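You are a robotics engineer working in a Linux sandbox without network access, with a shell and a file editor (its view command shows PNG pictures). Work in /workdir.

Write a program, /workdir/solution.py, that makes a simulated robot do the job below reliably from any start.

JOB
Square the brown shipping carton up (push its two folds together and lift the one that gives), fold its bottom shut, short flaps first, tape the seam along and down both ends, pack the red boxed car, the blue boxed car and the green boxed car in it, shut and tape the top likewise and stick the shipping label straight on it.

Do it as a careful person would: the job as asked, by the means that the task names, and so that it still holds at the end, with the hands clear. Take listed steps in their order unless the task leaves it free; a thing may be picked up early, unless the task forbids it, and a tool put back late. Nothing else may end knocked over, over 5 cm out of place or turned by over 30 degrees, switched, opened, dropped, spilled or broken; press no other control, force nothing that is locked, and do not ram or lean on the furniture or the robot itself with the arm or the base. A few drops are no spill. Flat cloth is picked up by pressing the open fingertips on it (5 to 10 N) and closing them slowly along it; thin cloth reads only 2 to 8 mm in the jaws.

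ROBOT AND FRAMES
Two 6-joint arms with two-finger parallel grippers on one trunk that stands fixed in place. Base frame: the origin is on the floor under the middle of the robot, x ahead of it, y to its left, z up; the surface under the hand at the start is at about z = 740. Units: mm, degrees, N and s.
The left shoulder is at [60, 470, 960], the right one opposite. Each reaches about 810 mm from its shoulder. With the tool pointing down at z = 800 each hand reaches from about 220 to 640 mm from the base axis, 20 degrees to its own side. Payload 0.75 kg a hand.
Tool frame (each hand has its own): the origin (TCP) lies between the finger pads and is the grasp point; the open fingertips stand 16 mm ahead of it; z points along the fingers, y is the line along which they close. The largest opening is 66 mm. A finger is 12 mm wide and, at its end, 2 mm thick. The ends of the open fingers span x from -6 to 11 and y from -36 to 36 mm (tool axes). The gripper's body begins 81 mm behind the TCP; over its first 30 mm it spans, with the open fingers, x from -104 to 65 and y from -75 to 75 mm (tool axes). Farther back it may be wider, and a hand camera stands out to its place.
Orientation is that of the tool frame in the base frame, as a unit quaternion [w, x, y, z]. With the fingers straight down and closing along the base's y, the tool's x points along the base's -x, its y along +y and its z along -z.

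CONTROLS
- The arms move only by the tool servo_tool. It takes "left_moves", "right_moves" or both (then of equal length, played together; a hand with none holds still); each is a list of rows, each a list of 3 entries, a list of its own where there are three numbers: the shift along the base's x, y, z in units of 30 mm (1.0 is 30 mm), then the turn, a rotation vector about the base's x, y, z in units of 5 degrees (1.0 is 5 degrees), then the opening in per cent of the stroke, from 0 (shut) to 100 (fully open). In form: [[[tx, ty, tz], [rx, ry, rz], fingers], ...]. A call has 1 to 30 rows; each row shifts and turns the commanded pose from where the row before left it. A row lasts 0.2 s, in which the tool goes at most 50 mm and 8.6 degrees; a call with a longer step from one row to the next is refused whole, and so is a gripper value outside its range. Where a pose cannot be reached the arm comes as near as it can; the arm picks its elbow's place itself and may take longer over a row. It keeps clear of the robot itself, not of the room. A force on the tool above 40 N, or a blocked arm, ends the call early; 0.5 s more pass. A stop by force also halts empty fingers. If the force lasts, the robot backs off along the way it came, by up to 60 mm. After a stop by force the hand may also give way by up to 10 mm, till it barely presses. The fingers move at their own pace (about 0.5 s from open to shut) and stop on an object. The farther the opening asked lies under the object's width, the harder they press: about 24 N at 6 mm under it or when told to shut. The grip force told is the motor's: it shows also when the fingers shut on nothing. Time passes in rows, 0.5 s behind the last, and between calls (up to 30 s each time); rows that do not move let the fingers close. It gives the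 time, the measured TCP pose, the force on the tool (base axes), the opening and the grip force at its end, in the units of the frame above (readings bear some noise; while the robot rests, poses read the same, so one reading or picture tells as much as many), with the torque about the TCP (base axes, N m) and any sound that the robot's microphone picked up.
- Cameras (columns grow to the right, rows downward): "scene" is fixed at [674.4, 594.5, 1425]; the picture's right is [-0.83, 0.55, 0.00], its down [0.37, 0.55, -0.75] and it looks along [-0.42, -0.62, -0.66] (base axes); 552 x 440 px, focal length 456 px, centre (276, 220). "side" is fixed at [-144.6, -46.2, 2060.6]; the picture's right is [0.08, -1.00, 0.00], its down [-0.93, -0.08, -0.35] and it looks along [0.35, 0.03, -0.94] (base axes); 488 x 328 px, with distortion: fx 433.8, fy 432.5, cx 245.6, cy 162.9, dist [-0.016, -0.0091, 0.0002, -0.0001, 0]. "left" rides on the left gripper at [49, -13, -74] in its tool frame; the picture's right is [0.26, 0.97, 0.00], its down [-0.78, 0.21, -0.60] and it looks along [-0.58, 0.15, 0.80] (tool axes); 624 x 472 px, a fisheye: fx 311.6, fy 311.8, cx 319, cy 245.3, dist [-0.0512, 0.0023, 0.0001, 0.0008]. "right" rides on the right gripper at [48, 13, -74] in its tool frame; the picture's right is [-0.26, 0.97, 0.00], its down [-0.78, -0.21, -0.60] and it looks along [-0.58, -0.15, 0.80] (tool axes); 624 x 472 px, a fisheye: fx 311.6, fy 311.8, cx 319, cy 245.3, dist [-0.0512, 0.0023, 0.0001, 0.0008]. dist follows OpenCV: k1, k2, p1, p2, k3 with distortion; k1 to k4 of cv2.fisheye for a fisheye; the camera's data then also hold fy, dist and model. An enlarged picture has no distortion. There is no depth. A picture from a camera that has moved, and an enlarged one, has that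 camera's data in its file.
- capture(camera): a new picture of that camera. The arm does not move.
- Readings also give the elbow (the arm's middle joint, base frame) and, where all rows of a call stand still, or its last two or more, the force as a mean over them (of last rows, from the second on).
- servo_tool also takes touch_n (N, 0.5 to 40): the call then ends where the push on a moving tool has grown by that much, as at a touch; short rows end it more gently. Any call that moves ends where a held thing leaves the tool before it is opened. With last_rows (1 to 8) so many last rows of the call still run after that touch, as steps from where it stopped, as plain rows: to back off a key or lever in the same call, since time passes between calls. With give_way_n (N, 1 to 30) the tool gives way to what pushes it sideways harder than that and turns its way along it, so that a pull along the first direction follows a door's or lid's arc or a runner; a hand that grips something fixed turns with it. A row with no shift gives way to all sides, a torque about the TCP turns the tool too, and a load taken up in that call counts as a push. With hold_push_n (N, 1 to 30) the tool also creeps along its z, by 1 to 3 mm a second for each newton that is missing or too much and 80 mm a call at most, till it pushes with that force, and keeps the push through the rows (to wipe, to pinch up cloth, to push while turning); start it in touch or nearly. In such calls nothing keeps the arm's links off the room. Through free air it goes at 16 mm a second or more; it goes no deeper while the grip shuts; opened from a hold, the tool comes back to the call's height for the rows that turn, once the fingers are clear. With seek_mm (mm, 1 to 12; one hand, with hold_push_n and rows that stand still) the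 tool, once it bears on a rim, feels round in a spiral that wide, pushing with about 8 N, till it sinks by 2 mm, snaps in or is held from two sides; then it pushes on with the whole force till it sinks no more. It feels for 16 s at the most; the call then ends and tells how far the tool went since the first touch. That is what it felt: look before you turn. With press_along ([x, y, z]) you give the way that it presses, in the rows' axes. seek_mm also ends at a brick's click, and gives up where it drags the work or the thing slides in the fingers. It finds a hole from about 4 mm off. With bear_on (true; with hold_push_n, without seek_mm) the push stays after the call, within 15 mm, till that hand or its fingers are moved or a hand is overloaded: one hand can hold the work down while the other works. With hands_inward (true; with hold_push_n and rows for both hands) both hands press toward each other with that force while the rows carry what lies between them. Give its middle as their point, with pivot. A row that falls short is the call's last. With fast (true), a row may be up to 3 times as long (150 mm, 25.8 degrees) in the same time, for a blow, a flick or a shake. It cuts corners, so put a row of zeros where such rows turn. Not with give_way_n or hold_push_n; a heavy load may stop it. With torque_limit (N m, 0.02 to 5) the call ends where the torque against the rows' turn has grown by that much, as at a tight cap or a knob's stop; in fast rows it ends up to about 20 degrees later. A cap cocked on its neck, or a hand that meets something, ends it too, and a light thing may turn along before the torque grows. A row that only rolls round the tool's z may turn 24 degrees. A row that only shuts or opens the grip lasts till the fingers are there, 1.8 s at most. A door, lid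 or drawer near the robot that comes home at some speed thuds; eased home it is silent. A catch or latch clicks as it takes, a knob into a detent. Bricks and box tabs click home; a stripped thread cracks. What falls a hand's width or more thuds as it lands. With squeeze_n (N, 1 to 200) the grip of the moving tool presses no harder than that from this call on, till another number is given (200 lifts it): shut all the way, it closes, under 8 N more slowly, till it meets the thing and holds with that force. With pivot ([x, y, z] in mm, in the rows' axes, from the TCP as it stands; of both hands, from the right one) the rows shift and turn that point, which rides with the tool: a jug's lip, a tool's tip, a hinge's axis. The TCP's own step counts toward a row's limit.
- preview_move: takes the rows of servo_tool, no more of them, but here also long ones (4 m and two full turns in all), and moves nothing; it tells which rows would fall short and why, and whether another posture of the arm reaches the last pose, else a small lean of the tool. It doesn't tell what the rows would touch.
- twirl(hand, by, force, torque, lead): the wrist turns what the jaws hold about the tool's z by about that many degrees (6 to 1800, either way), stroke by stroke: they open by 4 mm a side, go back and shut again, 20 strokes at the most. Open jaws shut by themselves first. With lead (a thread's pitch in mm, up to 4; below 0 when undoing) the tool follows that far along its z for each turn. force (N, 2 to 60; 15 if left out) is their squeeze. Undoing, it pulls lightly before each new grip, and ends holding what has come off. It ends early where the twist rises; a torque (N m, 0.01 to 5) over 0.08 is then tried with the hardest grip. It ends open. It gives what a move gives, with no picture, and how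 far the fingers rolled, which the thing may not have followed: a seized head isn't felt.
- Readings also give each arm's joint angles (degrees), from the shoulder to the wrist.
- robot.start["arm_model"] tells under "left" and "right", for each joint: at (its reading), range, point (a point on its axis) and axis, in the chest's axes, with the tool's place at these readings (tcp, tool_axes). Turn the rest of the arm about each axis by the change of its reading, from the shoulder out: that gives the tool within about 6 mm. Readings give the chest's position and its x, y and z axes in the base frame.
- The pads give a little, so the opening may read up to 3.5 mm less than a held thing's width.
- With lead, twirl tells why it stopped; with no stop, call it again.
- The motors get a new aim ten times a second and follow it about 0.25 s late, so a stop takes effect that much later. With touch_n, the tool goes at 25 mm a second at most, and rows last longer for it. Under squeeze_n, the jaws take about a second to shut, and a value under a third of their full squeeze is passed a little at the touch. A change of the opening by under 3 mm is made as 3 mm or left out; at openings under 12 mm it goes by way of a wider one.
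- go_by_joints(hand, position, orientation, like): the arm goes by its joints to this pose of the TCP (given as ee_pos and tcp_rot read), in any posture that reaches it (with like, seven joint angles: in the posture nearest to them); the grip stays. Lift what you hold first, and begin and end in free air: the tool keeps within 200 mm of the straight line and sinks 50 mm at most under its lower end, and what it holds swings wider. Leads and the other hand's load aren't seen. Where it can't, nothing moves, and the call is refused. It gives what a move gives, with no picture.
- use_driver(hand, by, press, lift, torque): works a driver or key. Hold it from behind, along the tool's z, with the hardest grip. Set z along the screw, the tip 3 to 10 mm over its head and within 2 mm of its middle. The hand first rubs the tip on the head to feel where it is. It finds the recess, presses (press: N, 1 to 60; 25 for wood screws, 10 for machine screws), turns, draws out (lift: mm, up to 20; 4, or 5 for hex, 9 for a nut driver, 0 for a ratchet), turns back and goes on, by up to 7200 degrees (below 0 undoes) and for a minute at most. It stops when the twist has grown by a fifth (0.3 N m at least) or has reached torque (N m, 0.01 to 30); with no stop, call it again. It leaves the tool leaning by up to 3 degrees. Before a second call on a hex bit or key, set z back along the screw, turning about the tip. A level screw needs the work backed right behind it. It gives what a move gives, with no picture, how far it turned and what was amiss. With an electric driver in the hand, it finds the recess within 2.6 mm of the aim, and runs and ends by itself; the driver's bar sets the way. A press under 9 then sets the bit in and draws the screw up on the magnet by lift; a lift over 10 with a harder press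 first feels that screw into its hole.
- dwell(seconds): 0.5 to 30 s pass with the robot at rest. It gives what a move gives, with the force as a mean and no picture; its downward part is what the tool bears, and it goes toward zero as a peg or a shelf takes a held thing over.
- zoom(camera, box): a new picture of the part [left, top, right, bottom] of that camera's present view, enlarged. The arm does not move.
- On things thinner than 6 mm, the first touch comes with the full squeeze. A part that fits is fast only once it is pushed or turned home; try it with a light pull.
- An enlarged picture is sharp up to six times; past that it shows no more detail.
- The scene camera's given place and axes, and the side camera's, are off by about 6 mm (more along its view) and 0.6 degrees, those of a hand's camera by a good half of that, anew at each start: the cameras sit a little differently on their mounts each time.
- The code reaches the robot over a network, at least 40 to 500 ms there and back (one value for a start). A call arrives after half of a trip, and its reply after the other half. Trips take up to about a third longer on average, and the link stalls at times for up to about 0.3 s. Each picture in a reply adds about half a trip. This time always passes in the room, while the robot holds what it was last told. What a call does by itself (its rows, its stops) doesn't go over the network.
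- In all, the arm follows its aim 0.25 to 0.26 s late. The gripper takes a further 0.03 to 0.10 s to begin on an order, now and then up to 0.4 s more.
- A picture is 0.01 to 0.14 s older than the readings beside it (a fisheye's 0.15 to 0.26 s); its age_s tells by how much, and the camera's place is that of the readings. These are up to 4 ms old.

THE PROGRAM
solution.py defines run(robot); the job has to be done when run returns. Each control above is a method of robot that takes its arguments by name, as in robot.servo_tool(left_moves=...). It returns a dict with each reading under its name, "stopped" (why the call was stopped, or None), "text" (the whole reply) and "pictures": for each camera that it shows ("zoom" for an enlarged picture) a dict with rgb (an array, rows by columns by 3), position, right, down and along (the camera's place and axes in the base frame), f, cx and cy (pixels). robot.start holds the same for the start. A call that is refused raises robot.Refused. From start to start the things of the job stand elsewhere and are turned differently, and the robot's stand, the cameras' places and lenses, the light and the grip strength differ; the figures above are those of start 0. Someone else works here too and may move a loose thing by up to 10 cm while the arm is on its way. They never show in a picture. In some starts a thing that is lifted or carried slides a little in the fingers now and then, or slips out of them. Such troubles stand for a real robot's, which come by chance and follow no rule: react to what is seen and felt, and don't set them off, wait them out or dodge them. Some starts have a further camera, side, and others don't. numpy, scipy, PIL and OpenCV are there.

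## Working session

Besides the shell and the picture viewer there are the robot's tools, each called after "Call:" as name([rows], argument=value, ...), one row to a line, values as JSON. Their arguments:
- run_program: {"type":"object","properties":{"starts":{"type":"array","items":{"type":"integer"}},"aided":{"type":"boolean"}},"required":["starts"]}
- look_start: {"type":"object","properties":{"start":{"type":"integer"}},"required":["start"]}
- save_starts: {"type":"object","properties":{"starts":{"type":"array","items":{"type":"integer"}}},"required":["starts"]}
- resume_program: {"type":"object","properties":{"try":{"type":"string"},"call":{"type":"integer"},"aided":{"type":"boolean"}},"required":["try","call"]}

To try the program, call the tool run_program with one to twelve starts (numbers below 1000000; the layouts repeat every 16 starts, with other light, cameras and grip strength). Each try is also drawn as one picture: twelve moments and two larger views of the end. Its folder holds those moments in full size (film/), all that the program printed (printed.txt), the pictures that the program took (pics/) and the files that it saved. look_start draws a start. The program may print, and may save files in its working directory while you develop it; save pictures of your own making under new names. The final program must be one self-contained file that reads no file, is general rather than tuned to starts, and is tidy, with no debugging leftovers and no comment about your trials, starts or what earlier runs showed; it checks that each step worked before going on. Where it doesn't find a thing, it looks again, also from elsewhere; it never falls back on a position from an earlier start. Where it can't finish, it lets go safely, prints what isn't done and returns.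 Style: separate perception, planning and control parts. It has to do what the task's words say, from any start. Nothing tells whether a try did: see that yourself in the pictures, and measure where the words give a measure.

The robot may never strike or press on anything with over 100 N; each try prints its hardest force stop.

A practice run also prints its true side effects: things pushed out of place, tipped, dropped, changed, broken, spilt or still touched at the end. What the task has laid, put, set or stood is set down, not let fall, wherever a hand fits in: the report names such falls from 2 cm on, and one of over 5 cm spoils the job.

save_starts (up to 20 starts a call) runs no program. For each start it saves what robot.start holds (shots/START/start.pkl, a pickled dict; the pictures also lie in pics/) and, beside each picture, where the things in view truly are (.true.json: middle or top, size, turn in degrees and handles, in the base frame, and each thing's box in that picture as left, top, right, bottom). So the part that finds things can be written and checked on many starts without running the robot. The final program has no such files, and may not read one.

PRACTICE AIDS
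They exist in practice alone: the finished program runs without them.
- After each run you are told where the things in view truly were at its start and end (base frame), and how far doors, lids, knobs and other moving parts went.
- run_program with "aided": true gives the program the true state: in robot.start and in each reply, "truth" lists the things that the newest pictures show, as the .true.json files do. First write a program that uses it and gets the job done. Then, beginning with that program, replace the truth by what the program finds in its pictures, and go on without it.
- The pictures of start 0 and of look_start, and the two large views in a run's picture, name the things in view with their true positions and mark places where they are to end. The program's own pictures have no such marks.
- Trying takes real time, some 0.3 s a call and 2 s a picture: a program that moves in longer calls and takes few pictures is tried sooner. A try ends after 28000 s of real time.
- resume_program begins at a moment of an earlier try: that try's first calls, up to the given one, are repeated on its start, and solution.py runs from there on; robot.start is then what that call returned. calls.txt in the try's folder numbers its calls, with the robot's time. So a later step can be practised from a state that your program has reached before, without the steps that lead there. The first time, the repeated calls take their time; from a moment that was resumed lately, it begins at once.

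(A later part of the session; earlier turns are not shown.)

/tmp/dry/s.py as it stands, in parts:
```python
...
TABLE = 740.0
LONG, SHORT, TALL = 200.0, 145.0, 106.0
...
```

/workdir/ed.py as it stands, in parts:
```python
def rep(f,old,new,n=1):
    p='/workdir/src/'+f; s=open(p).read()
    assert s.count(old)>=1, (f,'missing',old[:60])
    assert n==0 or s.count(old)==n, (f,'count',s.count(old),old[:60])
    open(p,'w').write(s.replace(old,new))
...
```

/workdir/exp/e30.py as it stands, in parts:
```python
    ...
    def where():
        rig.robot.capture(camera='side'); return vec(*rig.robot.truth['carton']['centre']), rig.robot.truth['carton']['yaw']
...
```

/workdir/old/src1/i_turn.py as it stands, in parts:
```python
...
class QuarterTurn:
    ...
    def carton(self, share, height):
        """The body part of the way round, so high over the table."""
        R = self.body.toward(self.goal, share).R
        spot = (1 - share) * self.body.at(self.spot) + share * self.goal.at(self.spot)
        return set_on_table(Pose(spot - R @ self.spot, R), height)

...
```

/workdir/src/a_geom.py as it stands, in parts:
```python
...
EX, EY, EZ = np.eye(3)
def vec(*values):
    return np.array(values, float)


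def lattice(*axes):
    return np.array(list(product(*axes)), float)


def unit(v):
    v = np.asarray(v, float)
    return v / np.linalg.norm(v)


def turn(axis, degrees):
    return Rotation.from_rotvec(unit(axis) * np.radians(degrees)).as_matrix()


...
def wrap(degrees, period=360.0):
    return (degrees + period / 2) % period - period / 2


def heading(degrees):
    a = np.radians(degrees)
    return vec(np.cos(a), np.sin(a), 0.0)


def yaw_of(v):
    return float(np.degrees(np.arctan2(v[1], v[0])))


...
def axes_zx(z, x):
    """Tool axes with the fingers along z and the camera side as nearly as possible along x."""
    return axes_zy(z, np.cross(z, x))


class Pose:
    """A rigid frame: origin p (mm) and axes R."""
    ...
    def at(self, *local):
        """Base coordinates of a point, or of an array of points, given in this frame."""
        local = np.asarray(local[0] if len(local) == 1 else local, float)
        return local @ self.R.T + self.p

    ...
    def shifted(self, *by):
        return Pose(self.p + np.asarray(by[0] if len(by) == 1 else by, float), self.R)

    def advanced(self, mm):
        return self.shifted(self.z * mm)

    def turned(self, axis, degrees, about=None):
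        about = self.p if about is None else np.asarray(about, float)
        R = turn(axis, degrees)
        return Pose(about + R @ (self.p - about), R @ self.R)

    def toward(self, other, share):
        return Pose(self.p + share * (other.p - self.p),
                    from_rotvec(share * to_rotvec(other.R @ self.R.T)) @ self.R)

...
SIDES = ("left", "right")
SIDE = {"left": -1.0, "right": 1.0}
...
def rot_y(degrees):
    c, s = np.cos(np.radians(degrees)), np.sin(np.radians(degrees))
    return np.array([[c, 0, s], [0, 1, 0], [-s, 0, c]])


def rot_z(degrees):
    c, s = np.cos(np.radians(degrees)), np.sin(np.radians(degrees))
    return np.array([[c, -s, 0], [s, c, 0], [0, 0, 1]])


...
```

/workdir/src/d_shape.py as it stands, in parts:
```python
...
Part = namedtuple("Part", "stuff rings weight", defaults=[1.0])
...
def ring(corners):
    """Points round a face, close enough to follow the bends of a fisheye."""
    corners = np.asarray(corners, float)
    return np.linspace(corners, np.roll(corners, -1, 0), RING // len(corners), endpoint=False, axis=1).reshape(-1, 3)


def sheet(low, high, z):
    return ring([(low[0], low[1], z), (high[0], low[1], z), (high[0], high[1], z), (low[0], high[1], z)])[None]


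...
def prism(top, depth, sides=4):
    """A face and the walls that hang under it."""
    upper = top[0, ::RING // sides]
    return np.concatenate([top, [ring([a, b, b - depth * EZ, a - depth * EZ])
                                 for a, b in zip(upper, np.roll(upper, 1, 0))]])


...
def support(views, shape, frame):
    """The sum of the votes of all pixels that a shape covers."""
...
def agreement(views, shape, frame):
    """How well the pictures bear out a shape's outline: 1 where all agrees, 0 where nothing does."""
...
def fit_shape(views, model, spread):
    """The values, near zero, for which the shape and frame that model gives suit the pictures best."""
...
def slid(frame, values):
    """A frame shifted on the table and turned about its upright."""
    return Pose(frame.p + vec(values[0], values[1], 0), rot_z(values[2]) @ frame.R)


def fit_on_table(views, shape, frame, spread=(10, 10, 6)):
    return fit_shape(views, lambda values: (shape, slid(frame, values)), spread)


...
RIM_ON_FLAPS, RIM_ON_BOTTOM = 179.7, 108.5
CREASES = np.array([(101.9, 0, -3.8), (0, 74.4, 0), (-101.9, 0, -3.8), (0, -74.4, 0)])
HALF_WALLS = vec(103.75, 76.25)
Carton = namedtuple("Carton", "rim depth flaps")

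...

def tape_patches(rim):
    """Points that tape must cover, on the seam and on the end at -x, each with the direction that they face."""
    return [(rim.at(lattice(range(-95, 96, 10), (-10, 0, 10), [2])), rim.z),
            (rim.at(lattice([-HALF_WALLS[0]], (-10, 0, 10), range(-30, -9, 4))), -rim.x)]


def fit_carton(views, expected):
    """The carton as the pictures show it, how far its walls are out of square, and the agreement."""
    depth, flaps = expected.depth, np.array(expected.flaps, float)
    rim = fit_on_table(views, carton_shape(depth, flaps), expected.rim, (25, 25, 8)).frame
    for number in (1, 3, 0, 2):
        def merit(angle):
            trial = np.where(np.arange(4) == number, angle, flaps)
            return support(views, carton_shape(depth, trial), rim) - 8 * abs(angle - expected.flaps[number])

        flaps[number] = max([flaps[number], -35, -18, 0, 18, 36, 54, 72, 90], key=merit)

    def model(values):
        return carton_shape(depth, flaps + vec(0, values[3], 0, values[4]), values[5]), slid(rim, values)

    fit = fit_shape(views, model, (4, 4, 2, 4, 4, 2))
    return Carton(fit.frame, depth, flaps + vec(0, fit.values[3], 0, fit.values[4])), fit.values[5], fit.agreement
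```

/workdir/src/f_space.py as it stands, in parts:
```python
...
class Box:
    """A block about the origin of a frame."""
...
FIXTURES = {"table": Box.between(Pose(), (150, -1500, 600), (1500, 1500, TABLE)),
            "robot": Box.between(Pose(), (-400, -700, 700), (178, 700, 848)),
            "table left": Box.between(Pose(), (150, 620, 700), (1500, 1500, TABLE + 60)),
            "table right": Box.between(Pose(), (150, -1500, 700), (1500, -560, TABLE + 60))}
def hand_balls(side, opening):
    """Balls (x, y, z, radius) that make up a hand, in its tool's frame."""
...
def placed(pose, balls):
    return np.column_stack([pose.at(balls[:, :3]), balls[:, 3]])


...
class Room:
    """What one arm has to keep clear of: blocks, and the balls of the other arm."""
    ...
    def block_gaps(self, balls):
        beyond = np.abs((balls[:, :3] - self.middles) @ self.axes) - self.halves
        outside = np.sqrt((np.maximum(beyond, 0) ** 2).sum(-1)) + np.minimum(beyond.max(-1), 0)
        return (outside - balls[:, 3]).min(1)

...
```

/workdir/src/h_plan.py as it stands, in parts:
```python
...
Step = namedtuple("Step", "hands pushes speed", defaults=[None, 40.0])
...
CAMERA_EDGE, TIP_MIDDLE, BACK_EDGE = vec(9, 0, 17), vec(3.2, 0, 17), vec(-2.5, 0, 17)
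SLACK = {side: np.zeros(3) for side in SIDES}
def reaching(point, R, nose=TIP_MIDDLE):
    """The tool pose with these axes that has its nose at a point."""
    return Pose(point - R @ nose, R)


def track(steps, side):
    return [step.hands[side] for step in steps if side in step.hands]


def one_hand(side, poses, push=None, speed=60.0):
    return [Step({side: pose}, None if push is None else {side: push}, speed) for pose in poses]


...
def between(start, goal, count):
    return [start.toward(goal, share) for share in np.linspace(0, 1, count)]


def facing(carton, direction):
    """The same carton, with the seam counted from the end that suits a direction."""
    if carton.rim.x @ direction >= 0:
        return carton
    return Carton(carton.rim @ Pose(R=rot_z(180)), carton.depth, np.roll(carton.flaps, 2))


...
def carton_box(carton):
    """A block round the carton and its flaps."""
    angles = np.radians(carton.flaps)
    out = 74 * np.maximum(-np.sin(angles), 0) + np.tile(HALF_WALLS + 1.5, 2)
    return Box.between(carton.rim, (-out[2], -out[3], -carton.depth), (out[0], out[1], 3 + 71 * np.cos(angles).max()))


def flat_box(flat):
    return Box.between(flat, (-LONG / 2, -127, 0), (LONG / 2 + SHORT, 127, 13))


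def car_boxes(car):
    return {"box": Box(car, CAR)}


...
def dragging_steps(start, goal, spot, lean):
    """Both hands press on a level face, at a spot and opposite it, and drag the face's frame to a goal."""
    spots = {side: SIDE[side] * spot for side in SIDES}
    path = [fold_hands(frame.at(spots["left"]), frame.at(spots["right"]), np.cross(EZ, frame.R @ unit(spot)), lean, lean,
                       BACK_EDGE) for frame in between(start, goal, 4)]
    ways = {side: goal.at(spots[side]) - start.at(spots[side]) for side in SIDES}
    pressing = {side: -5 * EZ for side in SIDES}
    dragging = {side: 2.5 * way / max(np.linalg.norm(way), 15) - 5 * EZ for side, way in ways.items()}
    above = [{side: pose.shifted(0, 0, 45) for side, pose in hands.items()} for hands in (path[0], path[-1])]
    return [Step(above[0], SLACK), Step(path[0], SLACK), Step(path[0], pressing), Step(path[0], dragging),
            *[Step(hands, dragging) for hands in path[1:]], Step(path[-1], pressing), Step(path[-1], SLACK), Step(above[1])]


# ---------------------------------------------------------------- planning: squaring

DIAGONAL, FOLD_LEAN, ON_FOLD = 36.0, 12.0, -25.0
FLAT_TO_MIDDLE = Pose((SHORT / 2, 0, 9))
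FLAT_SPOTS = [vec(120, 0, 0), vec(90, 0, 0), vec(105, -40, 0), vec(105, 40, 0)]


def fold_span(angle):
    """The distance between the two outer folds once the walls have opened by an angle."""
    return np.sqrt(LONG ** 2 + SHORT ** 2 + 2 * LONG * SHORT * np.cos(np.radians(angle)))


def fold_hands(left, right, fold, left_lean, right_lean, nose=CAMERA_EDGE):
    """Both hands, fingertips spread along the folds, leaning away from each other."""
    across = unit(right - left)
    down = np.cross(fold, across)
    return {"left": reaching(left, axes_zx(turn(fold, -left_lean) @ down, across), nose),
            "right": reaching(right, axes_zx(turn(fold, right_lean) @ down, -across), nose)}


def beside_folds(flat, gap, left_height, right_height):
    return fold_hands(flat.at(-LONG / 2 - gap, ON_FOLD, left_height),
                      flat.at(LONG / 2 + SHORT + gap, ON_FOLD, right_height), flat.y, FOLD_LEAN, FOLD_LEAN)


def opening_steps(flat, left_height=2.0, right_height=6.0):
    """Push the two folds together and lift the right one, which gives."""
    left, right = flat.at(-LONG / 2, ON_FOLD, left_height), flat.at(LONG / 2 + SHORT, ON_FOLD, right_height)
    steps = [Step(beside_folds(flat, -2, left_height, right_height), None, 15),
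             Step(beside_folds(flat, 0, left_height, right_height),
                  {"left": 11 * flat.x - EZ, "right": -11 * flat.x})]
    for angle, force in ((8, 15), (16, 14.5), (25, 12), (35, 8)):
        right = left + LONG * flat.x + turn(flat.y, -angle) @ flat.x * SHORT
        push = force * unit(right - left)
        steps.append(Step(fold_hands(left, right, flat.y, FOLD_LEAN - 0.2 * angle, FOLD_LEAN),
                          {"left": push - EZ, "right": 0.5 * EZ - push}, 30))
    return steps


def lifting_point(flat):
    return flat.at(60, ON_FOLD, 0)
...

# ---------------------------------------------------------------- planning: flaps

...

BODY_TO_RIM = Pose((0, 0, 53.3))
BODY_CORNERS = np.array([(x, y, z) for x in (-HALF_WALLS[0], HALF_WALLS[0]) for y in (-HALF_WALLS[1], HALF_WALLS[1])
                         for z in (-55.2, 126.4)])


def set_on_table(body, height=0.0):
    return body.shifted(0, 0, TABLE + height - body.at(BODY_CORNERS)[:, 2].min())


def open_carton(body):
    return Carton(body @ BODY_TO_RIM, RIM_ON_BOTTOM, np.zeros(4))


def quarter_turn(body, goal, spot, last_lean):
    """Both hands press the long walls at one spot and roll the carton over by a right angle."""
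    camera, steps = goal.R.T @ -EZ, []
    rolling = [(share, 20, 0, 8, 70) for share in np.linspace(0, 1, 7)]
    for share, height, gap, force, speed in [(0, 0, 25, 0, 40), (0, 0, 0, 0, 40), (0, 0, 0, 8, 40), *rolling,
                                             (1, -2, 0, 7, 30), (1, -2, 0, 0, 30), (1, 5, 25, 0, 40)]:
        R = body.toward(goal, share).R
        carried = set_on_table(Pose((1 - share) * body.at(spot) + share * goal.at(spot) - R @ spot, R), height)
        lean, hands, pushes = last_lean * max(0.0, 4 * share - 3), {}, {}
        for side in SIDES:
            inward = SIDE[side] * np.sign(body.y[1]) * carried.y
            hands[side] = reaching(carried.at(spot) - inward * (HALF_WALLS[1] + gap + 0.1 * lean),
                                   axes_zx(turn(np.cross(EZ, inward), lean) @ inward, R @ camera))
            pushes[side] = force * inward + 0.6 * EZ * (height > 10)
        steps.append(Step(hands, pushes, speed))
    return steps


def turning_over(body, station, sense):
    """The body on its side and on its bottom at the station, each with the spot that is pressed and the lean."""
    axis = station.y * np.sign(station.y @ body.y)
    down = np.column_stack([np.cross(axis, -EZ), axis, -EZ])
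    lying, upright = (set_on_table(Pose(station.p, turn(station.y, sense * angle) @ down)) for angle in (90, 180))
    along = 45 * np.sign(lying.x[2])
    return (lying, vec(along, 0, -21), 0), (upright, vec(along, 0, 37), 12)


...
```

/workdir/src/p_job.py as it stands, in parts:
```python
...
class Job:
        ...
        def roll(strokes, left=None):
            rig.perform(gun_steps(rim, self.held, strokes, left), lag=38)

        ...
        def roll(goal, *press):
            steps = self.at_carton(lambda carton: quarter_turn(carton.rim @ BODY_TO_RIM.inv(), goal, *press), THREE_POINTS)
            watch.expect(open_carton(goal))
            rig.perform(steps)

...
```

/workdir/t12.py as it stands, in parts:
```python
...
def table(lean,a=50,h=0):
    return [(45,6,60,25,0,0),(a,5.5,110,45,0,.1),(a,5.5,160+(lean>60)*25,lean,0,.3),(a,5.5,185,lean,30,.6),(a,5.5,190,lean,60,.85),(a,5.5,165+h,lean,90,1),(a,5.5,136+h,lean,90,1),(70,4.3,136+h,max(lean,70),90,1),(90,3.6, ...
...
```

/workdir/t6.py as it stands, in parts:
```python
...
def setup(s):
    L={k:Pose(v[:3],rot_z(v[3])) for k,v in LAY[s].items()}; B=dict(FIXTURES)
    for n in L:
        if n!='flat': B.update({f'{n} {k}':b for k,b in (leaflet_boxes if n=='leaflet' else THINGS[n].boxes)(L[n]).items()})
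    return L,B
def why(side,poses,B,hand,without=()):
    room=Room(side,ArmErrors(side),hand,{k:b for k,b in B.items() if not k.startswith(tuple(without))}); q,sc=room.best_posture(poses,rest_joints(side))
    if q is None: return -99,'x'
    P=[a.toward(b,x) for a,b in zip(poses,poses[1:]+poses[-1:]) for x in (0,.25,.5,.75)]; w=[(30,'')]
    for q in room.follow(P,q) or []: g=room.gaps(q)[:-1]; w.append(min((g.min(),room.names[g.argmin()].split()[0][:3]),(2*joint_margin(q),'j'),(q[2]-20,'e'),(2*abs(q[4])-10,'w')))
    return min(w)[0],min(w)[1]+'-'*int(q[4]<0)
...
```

```bash
cd /workdir && cp -r src old/src_098 && sed -n 1,60p src/a_geom.py | grep -nE "^def |^[A-Z_]+ ?[,=]|^import|^from" ; grep -nE "^def |^[A-Z_, ]+ = " src/b_cam.py src/c_perc.py | cut -c1-150; grep -n "LONG, SHORT\|^def lattice" -A3 src/*.py | head -20; cat ed.py; grep -n "flat\|skew" dry.py | head -20
```

```text
1:from collections import namedtuple
2:from copy import copy
3:from functools import partial
4:from itertools import product
6:import numpy as np
7:import cv2
8:from scipy.spatial.transform import Rotation
9:from scipy.optimize import least_squares, minimize
10:from scipy.spatial.distance import cdist
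11:from scipy import ndimage
15:EX, EY, EZ = np.eye(3)
18:def vec(*values):
22:def lattice(*axes):
26:def unit(v):
31:def turn(axis, degrees):
35:def from_rotvec(degrees):
39:def to_rotvec(R):
43:def from_quat(q):
47:def to_quat(R):
52:def wrap(degrees, period=360.0):
56:def heading(degrees):
src/b_cam.py:10:        R = np.column_stack([picture["right"], picture["down"], picture["along"]])
src/b_cam.py:76:def hand_camera(side):
src/b_cam.py:79:    R = np.column_stack([(-0.26 * s, 0.97, 0), (-0.78, -0.21 * s, -0.6), (-0.58, -0.15 * s, 0.8)])
src/c_perc.py:5:TABLE = 740.0
src/c_perc.py:6:LONG, SHORT, TALL = 200.0, 145.0, 106.0
src/c_perc.py:7:LONG_FLAP, SHORT_FLAP = 73.0, 70.0
src/c_perc.py:8:USUAL_TABLE = vec(-0.02, -0.11)
src/c_perc.py:10:STUFFS = {"card": (-42, 0.09, 0.19, 0.55), "tape": (-52, 0.33, 0.45, 0.35), "red": (3, 0.17, 0.4, 0.45),
src/c_perc.py:13:PRINTED = ("red", "blue", "green", "paper")
src/c_perc.py:16:def sample(image, pixels):
src/c_perc.py:24:def tint_of(rgb):
src/c_perc.py:29:def table_tint(view):
src/c_perc.py:40:def colours(view):
src/c_perc.py:51:def ramp(values, low, high):
src/c_perc.py:55:def ballot(view, stuff):
src/c_perc.py:73:def plan_view(view, image, frame, xs, ys):
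src/c_perc.py:75:    X, Y = np.meshgrid(xs, ys, indexing="ij")
src/c_perc.py:82:def edge_normals(view, pose, points, tangents, outward):
src/c_perc.py:92:def find_card_edges(view, pixels, normals, reach):
src/c_perc.py:115:def flat_outline():
src/c_perc.py:138:FLAT_OUTLINE = flat_outline()
src/c_perc.py:141:def moved_camera(pose, values):
src/c_perc.py:145:def sight_flat_carton(view, frame, doubt):
src/c_perc.py:174:def sighting_misfit(sighting, frame, camera):
src/c_perc.py:180:def place_flat_carton(sightings, frame):
src/c_perc.py:188:def calibrate_arms(shots, frame, errors):
src/a_geom.py:22:def lattice(*axes):
src/a_geom.py-23-    return np.array(list(product(*axes)), float)
src/a_geom.py-24-
src/a_geom.py-25-
--
src/c_perc.py:6:LONG, SHORT, TALL = 200.0, 145.0, 106.0
src/c_perc.py-7-LONG_FLAP, SHORT_FLAP = 73.0, 70.0
src/c_perc.py-8-USUAL_TABLE = vec(-0.02, -0.11)
src/c_perc.py-9-# Each stuff's tint against the table's: its direction, the strengths at which it begins and is sure, its scatter.
def rep(f,old,new,n=1):
    p='/workdir/src/'+f; s=open(p).read()
    assert s.count(old)>=1, (f,'missing',old[:60])
    assert n==0 or s.count(old)==n, (f,'count',s.count(old),old[:60])
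    open(p,'w').write(s.replace(old,new))
def between(f,a,b,new):
    p='/workdir/src/'+f; s=open(p).read(); assert s.count(a)==1,(f,s.count(a),a); i=s.index(a); j=s.index(b,i+1) if b else len(s)
    open(p,'w').write(s[:i]+new+s[j:])
15:                    P=L[k].shifted(G['heading'](rng.uniform(0,360))*rng.uniform(30,100)); bx=lambda n,f:[G['flat_box'](f)] if n=='flat' else list((G['leaflet_boxes'] if n=='leaflet' else G['THINGS'][n].boxes)(f).values())
41:        w.note_flat(L['flat']); w.note('leaflet',L['leaflet'],G['leaflet_boxes'])
43:    Watch.find_flat=lambda w:[w.rig.park(k) for k in SIDES]
48:    Watch.survey=survey; Watch.find=find; Watch.flat_stayed=Watch.stayed=Watch.carton_stayed=lambda *a:True; G['mean_vote']=lambda v,*a:(v or out.append('  WARN no view '+a[0])) and 1 or 0; Watch.in_hand=lambda w,s,sh,held,*a:held
```

```bash
cd /workdir && cat dry.py dr.sh tl.py | cut -c1-220
```

```text
"""kinematic dry run of the job in stored layouts: python3 dry.py 0 1 2 [-v]"""
import sys,os,glob,pickle,time,traceback,json,numpy as np
SRC=''.join(open(f).read() for f in sorted(glob.glob('/workdir/src/[a-z]_*.py')))+open('/workdir/src/dev.py').read()
os.makedirs('/tmp/dry',exist_ok=True); open('/tmp/dry/s.py','w').write(SRC); os.chdir('/tmp/dry')
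LAY=pickle.load(open('/workdir/layouts.pkl','rb')); V='-v' in sys.argv
def one(s):
    G={}; exec(compile(SRC,'/tmp/dry/s.py','exec'),G); globals().update({k:G[k] for k in('Pose','rot_z','vec','iv','Watch','Rig','SIDES')}); G['DRY']=True; out=[]
    G['log']=lambda *a: out.append(' '.join(map(str,a)))
    L={k:Pose(v[:3],rot_z(v[3])) for k,v in LAY[s%16].items()}
    if s>=16:
        rng=np.random.default_rng(s)
        for k in L:
            if k!='leaflet' and rng.random()<.35:
                for _ in range(50):
                    P=L[k].shifted(G['heading'](rng.uniform(0,360))*rng.uniform(30,100)); bx=lambda n,f:[G['flat_box'](f)] if n=='flat' else list((G['leaflet_boxes'] if n=='leaflet' else G['THINGS'][n].boxes)(f).values()
                    room=G['Room']('left',None,None,{f'{n}{i}':b for n in L if n!=k for i,b in enumerate(bx(n,L[n]))}); B=np.concatenate([b.balls() for b in bx(k,P)])
                    if room.block_gaps(B).min()>15 and B[:,0].min()>190 and abs(B[:,1]).max()<520: out.append(f'  moved {k} {iv(P.p)}'); L[k]=P; break
    class Mock:
        class Refused(Exception): pass
        def __init__(m): m.t=0; m.q={k:G['rest_joints'](k) for k in SIDES}; m.o={k:66 for k in SIDES}; m.warn={}; m.start=m.reply(); m.start['pictures']={}
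        def reply(m):
            r={'stopped':None,'text':'heard: rip','clock':round(m.t)}
            for k,q in m.q.items():
                T=G['arm_chain'](k,q)[2]; r.update({k+'_ee_pos':T.p,k+'_tcp_rot':G['to_quat'](T.R),k+'_joint angles':np.insert(q,2,0),k+'_ft_force':[0,0,0],k+'_opening':m.o[k]})
            return r
        def servo_tool(m,**kw):
            m.t+=.8+.2*len(kw.get('left_moves',kw.get('right_moves'))); rig=G['J'].rig; fr=[f.name for f in traceback.extract_stack()]
            for k,a in rig.arms.items():
                if k+'_moves' not in kw: continue
                q=m.q[k]=a.posture; m.o[k]=max(a.grip,50 if ('take_car' in fr or a.load) and k=='left' else 22 if k=='right' and('take_gun' in fr or a.load) else 2)
                room=rig.room(k,('carton','table')); g=room.gaps(q); nm=(room.names+['arm'])[g.argmin()]
                who=[f for f in fr if f in dir(G['Job']) or f in('fold','roll','slide')][-1]
                if g.min()<3 and not('reach_for' in fr or 'take_gun' in fr or 'stick_label' in fr and 'feeder' in nm or 'take_car' in fr or 'set_down' in fr and nm.startswith(('gun','red','blue','green'))) and (k,nm,who)
            return m.reply()
        def dwell(m,seconds): m.t+=seconds; return m.reply()
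        def go_by_joints(m,hand,like,**k):
            m.t+=3; m.q[hand]=np.delete(like,2)
            if len(G['J'].rig.arms[hand].burden): out.append(f'  WARN swing while holding {hand}')
            return m.reply()
    def survey(w):
        w.note_flat(L['flat']); w.note('leaflet',L['leaflet'],G['leaflet_boxes'])
        for n in G['THINGS']: w.note(n,L[n])
    Watch.find_flat=lambda w:[w.rig.park(k) for k in SIDES]
    def find(w,n):
        L[n]=w.places[n]
        if not w.look_from(G['THINGS'][n].side,L[n].p,G['THINGS'][n].distance,62): out.append('  WARN no view of '+n)
        w.note(n,L[n]); return L[n]
    Watch.survey=survey; Watch.find=find; Watch.flat_stayed=Watch.stayed=Watch.carton_stayed=lambda *a:True; G['mean_vote']=lambda v,*a:(v or out.append('  WARN no view '+a[0])) and 1 or 0; Watch.in_hand=lambda w,s,sh,he
    Rig.look=lambda rig,c:type('V',(),dict(pose=rig.arms[c].pose@G['hand_camera'](c)))
    G['fit_carton']=lambda views,e:(e,0,1 if len(views)>1 else 0); G['fit_on_table']=lambda v,s,f,*a:G['Fit'](f,0,1)
    G['agreement']=lambda *a:1
    m=Mock(); t0=time.time()
    try: G['dev_run'](m)
    except Exception: out.append(''.join(traceback.format_exc().splitlines(True)[-9:]))
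    out=[l for i,l in enumerate(out) if V or l not in out[:i]]; tr=[i for i,l in enumerate(out) if 'TROUBLE' in l]; out=out if V or not tr else out[:tr[0]+1]+out[-1:]
    if V: print('\n'.join(out))
    else: print(s,f'{m.t:.0f}s cpu{time.time()-t0:.0f}',' '.join(l.split(None,2)[2].replace(' ',':') for l in out if l.startswith('  chose') and '-c' in sys.argv),*['\n   '+l.strip() for l in out if not l.startswith(('  
for a in sys.argv[1:]:
    if a[0]!='-':
        for s in (range(*map(int,a.split(':'))) if ':' in a else [int(a)]): one(s)
#!/bin/bash
# dr.sh a b [cut] [flags] : dry runs on two cores
m=$(( ($1+$2)/2 )); export OMP_NUM_THREADS=1 OPENBLAS_NUM_THREADS=1; python3 dry.py $1:$m $4 > /tmp/d1.txt & python3 dry.py $m:$2 $4 > /tmp/d2.txt; wait; cat /tmp/d1.txt /tmp/d2.txt | cut -c1-${3:-330} | head -90
import sys,glob,os,json
exec(''.join(open(f).read() for f in sorted(glob.glob('/workdir/src/[a-z]_*.py')))+open('/workdir/src/dev.py').read())
def rectify(v, frame, xr, yr, scale=2):
    xs=np.arange(xr[0],xr[1],1/scale); ys=np.arange(yr[1],yr[0],-1/scale)
    X,Y=np.meshgrid(xs,ys); P=frame.at(np.stack([X,Y,0*X],-1))
    px=v.pixels(P).astype(np.float32)
    return cv2.remap(v.rgb,px[...,0],px[...,1],cv2.INTER_CUBIC)
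def grid(ims,cols,out='m.png',w=None):
    if w: ims=[cv2.resize(i,(w,int(i.shape[0]*w/i.shape[1])),interpolation=cv2.INTER_AREA) for i in ims]
    H=max(i.shape[0] for i in ims);W=max(i.shape[1] for i in ims); rows=(len(ims)+cols-1)//cols
    M=np.zeros((H*rows,W*cols,3),np.uint8)
    for k,i in enumerate(ims): M[(k//cols)*H:(k//cols)*H+i.shape[0],(k%cols)*W:(k%cols)*W+i.shape[1]]=i
    Image.fromarray(M).save(out)
def ruled(v,F,xr,yr,scale,step=10,gamma=1):
    im=rectify(v,F,xr,yr,scale); im=(255*(im/255)**gamma).astype(np.uint8); o=im.copy()
    for x in range(int(np.ceil(xr[0]/step))*step,xr[1],step):
        X=int((x-xr[0])*scale); cv2.line(o,(X,0),(X,9999),(255,0,0) if x==0 else (0,255,255),1)
    for y in range(int(np.ceil(yr[0]/step))*step,yr[1],step):
        Y=int((yr[1]-y)*scale); cv2.line(o,(0,Y),(9999,Y),(255,0,0) if y==0 else (0,255,255),1)
    im=cv2.addWeighted(im,.75,o,.25,0)
    for x in range(int(np.ceil(xr[0]/step/2))*step*2,xr[1],step*2): cv2.putText(im,str(x),(int((x-xr[0])*scale),10),0,.35,(255,255,0))
    for y in range(int(np.ceil(yr[0]/step/2))*step*2,yr[1],step*2): cv2.putText(im,str(y),(0,int((yr[1]-y)*scale)),0,.35,(255,255,0))
    return im
def last(): return sorted(glob.glob('/workdir/runs/*'))[-1]+'/'
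def layout(d):
    L=pickle.load(open(d+'/layout.pkl','rb')); L['C']=_dec(L['C']); L['V']={os.path.basename(f)[:-5]:read_view(f) for f in sorted(glob.glob(d+'/*.view'))}
    W={}
    for n,v in L['V'].items():
        if v.table_tint is None: v.table_tint=W[v.camera]=W[v.camera] if v.camera in W else table_tint(v)
    return L
def tpose(t): return Pose(t['centre'],rot_z(t['yaw']))
def tgun(t):
    c,h=vec(*t['centre']),vec(*t['handles'][0]); R=rot_z(t['yaw']); return Pose((c+h)/2-R@vec(-47,8.5,29),R)

def overlay(v,shape,frame,bal=None,crop=True,size=300):
    im=v.rgb.copy() if bal is None else cv2.cvtColor((127+127*ballot(v,bal)).astype(np.uint8),cv2.COLOR_GRAY2RGB); K=3
    im=cv2.resize(im,None,fx=K,fy=K,interpolation=cv2.INTER_CUBIC); A=[]
    for part in shape:
        for px in v.pixels(frame.at(part.rings)): cv2.polylines(im,[np.int32((px+.5)*K)],True,(255,0,255),1,cv2.LINE_AA); A.append(px)
    if crop:
        A=np.concatenate(A).clip(0,v.size); c=(A.min(0)+A.max(0))/2; h=max(np.ptp(A,axis=0).max()/2+15,30)
        im=cv2.getRectSubPix(im,(int(2*h*K),)*2,tuple(map(float,c*K))); im=cv2.resize(im,(size,size),interpolation=cv2.INTER_AREA)
    return im
```

```bash
cd /workdir && cat > /tmp/e.py <<'E'
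from ed import *
# ---- perception
between('d_shape.py','Carton = namedtuple("Carton", "rim depth flaps")','def tape_patches','''BODY_TO_RIM = Pose((0, 0, 53.3))
TUBE_CORNERS = lattice((-HALF_WALLS[0], HALF_WALLS[0]), (-HALF_WALLS[1], HALF_WALLS[1]), (-RIM_ON_FLAPS, 73))
Carton = namedtuple("Carton", "rim depth flaps skew", defaults=[0.0])


def sheared(points, skew):
    """Points of the square carton, as they lie when its walls are out of square by an angle."""
    return points + np.clip(points[..., 1:2], -SHORT / 2, SHORT / 2) * (heading(90 - skew) - EY)


def open_tube(rim, skew):
    """The carton with both ends open, set on the table however its rim is turned."""
    lowest = rim.at(sheared(TUBE_CORNERS, skew))[:, 2].min()
    return Carton(rim.shifted(0, 0, TABLE - lowest), RIM_ON_FLAPS, np.zeros(4), skew)


def lying_tube(flat, angle):
    """The carton lying on the wall that has the frame flat, its walls opened by an angle."""
    middle = Pose(SHORT / 2 * heading(angle)[0] * EX, turn(EX, 90))
    return open_tube(flat @ middle @ BODY_TO_RIM, 90 - angle)


def lowest_wall(tube):
    """The frame flat of a lying carton."""
    middle = tube.rim.at(sheared(vec(0, -HALF_WALLS[1], -BODY_TO_RIM.p[2]), tube.skew))
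    return Pose(middle, rot_z(yaw_of(tube.rim.x)))


def carton_shape(depth, flaps, skew):
    faces = [prism(sheet(-HALF_WALLS, HALF_WALLS, 0), depth)]
    for number, angle in enumerate(flaps):
        half = (SHORT, LONG)[number % 2] / 2 - 3
        crease = Pose(CREASES[number], rot_z(90 * number) @ rot_y(-angle))
        faces += [crease.at(ring([(x, -half, 0), (x, half, 0), (x, half, 73.5), (x, -half, 73.5)]))[None]
                  for x in (-1.9, 1.9)]
    return [Part("card", sheared(np.concatenate(faces), skew))]


''')
between('d_shape.py','def fit_carton',None,'''def fit_tube(views, expected):
    """The carton with both ends open as the pictures show it, and the agreement."""
    def tube(values):
        return open_tube(slid(expected.rim, values), min(expected.skew + values[3], 88))

    fit = fit_shape(views, lambda values: (carton_shape(*tube(values)[1:]), tube(values).rim), (20, 20, 7, 12))
    return tube(fit.values), fit.agreement


def fit_carton(views, expected):
    """The squared carton and its flaps as the pictures show them, and the agreement."""
    depth, flaps = expected.depth, np.array(expected.flaps, float)
    rim = fit_on_table(views, carton_shape(depth, flaps, 0), expected.rim, (25, 25, 8)).frame
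    for number in (1, 3, 0, 2):
        def merit(angle):
            trial = np.where(np.arange(4) == number, angle, flaps)
            return support(views, carton_shape(depth, trial, 0), rim) - 8 * abs(angle - expected.flaps[number])

        flaps[number] = max([flaps[number], -35, -18, 0, 18, 36, 54, 72, 90], key=merit)

    def model(values):
        return carton_shape(depth, flaps + vec(0, values[3], 0, values[4]), values[5]), slid(rim, values)

    fit = fit_shape(views, model, (4, 4, 2, 4, 4, 2))
    return Carton(fit.frame, depth, flaps + vec(0, fit.values[3], 0, fit.values[4]), fit.values[5]), fit.agreement
''')
# ---- planning
rep('h_plan.py','BODY_TO_RIM = Pose((0, 0, 53.3))\n','')
rep('h_plan.py','    return Carton(carton.rim @ Pose(R=rot_z(180)), carton.depth, np.roll(carton.flaps, 2))','    return carton._replace(rim=carton.rim @ Pose(R=rot_z(180)), flaps=np.roll(carton.flaps, 2))')
rep('h_plan.py','''    out = 74 * np.maximum(-np.sin(angles), 0) + np.tile(HALF_WALLS + 1.5, 2)
''','''    out = 74 * np.maximum(-np.sin(angles), 0) + np.tile(sheared(HALF_WALLS @ np.eye(2, 3), abs(carton.skew))[:2] + 1.5, 2)
''')
between('h_plan.py','def flat_box','def car_boxes','')
rep('h_plan.py',"2.5 * way / max(np.linalg.norm(way), 15)","4 * way / max(np.linalg.norm(way), 15)")
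between('h_plan.py','# ---------------------------------------------------------------- planning: squaring','# ---------------------------------------------------------------- planning: flaps','''# ---------------------------------------------------------------- planning: squaring

ON_FOLD, FOLD_LEAN, FINGER_WIDTH = -15.0, 16.0, 11.5
FLAT_TO_MIDDLE = Pose((SHORT / 2, 0, 9))
FLAT_SPOTS = [vec(120, 0, 0), vec(90, 0, 0), vec(105, -40, 0), vec(105, 40, 0)]
# The walls' angle, the force along the diagonal, and the left hand's lean.
GIVING = [(8, 15, 19), (16, 14.5, 22), (25, 12, 22), (35, 8, 22)]
OPENING = [(45, 6, 22), (60, 4.6, 26), (75, 3.8, 31), (90, 3.3, 36), (70, 1.8, 31), (50, 0, 22)]
# How far folded card springs back (degrees), and the moment at which the four folds yield (N mm).
SPRINGBACK, YIELDING = 44.0, 400.0


def facing_hands(left, right, lean, nose=CAMERA_EDGE):
    """Both hands at two points, leaning away from each other."""
    across = unit((right - left) * vec(1, 1, 0))
    return {side: reaching(point, axes_zx(turn(np.cross(EZ, across), SIDE[side] * lean) @ -EZ, -SIDE[side] * across), nose)
            for side, point in zip(SIDES, (left, right))}


def outer_folds(flat, angle, gap=0.0, lean=FOLD_LEAN):
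    """Where the fingertips meet the two folds of the lying carton; the left ones just clear the table."""
    return (flat.at(-LONG / 2 - gap, ON_FOLD, FINGER_WIDTH * heading(lean)[1]),
            flat.at(vec(LONG / 2 + gap, ON_FOLD, 3) + SHORT * rot_y(-angle)[:, 0]))


def beside_folds(flat, angle, gap, lift=0.0):
    return facing_hands(*np.add(outer_folds(flat, angle, gap), lift * EZ), FOLD_LEAN)


def pushing_folds(flat, strokes):
    """Push the two folds together and lift the right one, which gives."""
    steps = []
    for angle, force, lean in strokes:
        left, right = outer_folds(flat, angle, 0, lean)
        hands = {**facing_hands(left, right, lean), "right": facing_hands(left, right, FOLD_LEAN)["right"]}
        push = force * unit(right - left)
        steps.append(Step(hands, {"left": (push @ flat.x) * flat.x, "right": 0.5 * EZ - push}, 30))
    return steps


def opening_steps(flat, angle, place):
    """Come down beside the folds; make them give; slide the carton to a place, open it wide, and come away."""
    return ([Step(beside_folds(flat, angle, 6, 50)), Step(beside_folds(flat, angle, 6, 25))],
            [Step(beside_folds(flat, angle, -2), None, 15)]
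            + pushing_folds(flat, [(angle, 11, FOLD_LEAN)] + [stroke for stroke in GIVING if stroke[0] > angle]),
            pushing_folds(place, OPENING) + [Step(beside_folds(place, 45, 12, lift), SLACK) for lift in (8, 60)])


def wall_frame(tube, number):
    """A frame in the middle of a flap's crease, x along the crease and z up the flap."""
    along = sheared(heading(90 * number + 90), tube.skew)
    return tube.rim @ Pose(sheared(CREASES[number] * vec(1, 1, 0), tube.skew), axes_zx(EZ, along))


def wall_boxes(tube):
    return {number: Box.between(wall_frame(tube, number), (-half, -2, -RIM_ON_FLAPS), (half, 2, 74))
            for number, half in enumerate((SHORT / 2, LONG / 2) * 2)}


def rolled_tubes(tube, place):
    """The lying carton on its way up: its far edge trails to the place, and it then rolls over that edge."""
    edge = sheared(vec(0, -HALF_WALLS[1], -RIM_ON_FLAPS), tube.skew)
    start, goal = tube.rim.at(edge), place.at(edge)
    rims = [Pose(R=turn(tube.rim.x, -tip) @ tube.rim.R) for tip in (0, 10, 25, 40, 55, 68, 80, 90)]
    return [open_tube(rim.shifted(start + share * (goal - start) - rim.at(edge)), tube.skew)
            for rim, share in zip(rims, (0, 0.1, 0.4, 0.7, 1, 1, 1, 1))]


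def raising_steps(tube, place, number, along, slant, camera):
    """The right hand pinches a flap of the lying carton and stands it up at a place, from and to free air."""
    pinch = reaching(vec(along, 0, 50), axes_zx(rot_y(slant) @ -EZ, camera * EX))
    path = [wall_frame(rolled, number) @ pinch for rolled in rolled_tubes(tube, place)]
    return one_hand("right", [path[0].advanced(-55)] + path + [path[-1].advanced(-55)])


def bending_steps(tube, place, past):
    """Both hands straddle the sharp corners of the standing carton; they bend it past square, and come away."""
    sense, start = np.copysign(1, tube.skew), 90 - abs(tube.skew)
    first = tube.rim.R @ sheared(vec(LONG, sense * SHORT, 0) / 2, tube.skew)
    swing = wrap(yaw_of(place.R @ vec(LONG, sense * SHORT, 0)) - yaw_of(first))

    def step(angle, share, strain, gap=0.0):
        span = np.linalg.norm(LONG * EX + SHORT * heading(angle))
        sine, cosine = heading(90 - angle / 2)[:2]
        half = rot_z(share * swing) @ unit(first) * (span / 2 + (3.8 - 8 * cosine) / sine + gap)
        middle = tube.rim.toward(place, share).at(0, 0, -20)
        push = unit(half) * np.clip(strain / SPRINGBACK, 0, 1) * YIELDING * span / (LONG * SHORT * heading(angle)[1])
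        return Step(facing_hands(middle - half, middle + half, 52), {"left": push, "right": -push}, 45)

    return ([step(start, 0, 0, 45), step(start, 0, 0)],
            [step(angle, min(1, (angle - start) / 30), angle - start) for angle in np.linspace(start, 90 + past, 7)[1:]]
            + [step(90 + share * past, 1, share * past) for share in (0.6, 0.3, 0)] + [step(90, 1, 0, 45)])


''')
rep('h_plan.py','''    path = [fold_hands(frame.at(spots["left"]), frame.at(spots["right"]), np.cross(EZ, frame.R @ unit(spot)), lean, lean,
                       BACK_EDGE) for frame in between(start, goal, 4)]
''','''    path = [facing_hands(frame.at(spots["left"]), frame.at(spots["right"]), lean, BACK_EDGE)
            for frame in between(start, goal, 4)]
''')
E
PYTHONPATH=. python3 /tmp/e.py; sed -n 56,75p src/a_geom.py; cat > t13.py <<'E'
from t6 import *
L,B=setup(1); B=dict(FIXTURES)
hand=hand_balls('right',34)
for fx,fy in ((400,0),(450,0),(500,30),(400,-60),(450,-60),(360,0)):
    tube=lying_tube(Pose((fx,fy,740),rot_z(-93)),48); res=[]
    for number,alongs in ((0,(-20,0,20)),(1,(-50,0,50)),(2,(-20,0,20))):
        others=Room('right',None,None,{k:b for k,b in wall_boxes(tube).items() if k!=number})
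        for along,slant,camera in product(alongs,(-55,-40,-20,0,20,40,55),(1,-1)):
            st=track(raising_steps(tube,Pose((400,fy-45,920),rot_z(-93)),number,along,slant,camera),'right')
            g=min(others.block_gaps(placed(st[0].toward(st[1],x),hand)).min() for x in (0,.5,1))
            if g<6: continue
            r=why('right',st,B,hand)
            if r[0]>-10: res.append((min(r[0],g*1.5),f'{number},{along},{slant},{camera}:{r[0]:.0f}{r[1]}/{g:.0f}'))
    print(fx,fy,' '.join(x for _,x in sorted(res,reverse=True)[:9]))
E
python3 t13.py
```

```text
def heading(degrees):
    a = np.radians(degrees)
    return vec(np.cos(a), np.sin(a), 0.0)


def yaw_of(v):
    return float(np.degrees(np.arctan2(v[1], v[0])))


def axes_zy(z, y):
    """Tool axes with the fingers along z, closing as nearly as possible along y."""
    z = unit(z)
    x = unit(np.cross(y, z))
    return np.column_stack([x, np.cross(z, x), z])


def axes_zx(z, x):
    """Tool axes with the fingers along z and the camera side as nearly as possible along x."""
    return axes_zy(z, np.cross(z, x))

400 0 
450 0 
500 30 0,-20,40,1:-8rob/8
400 -60 
450 -60 
360 0 
```

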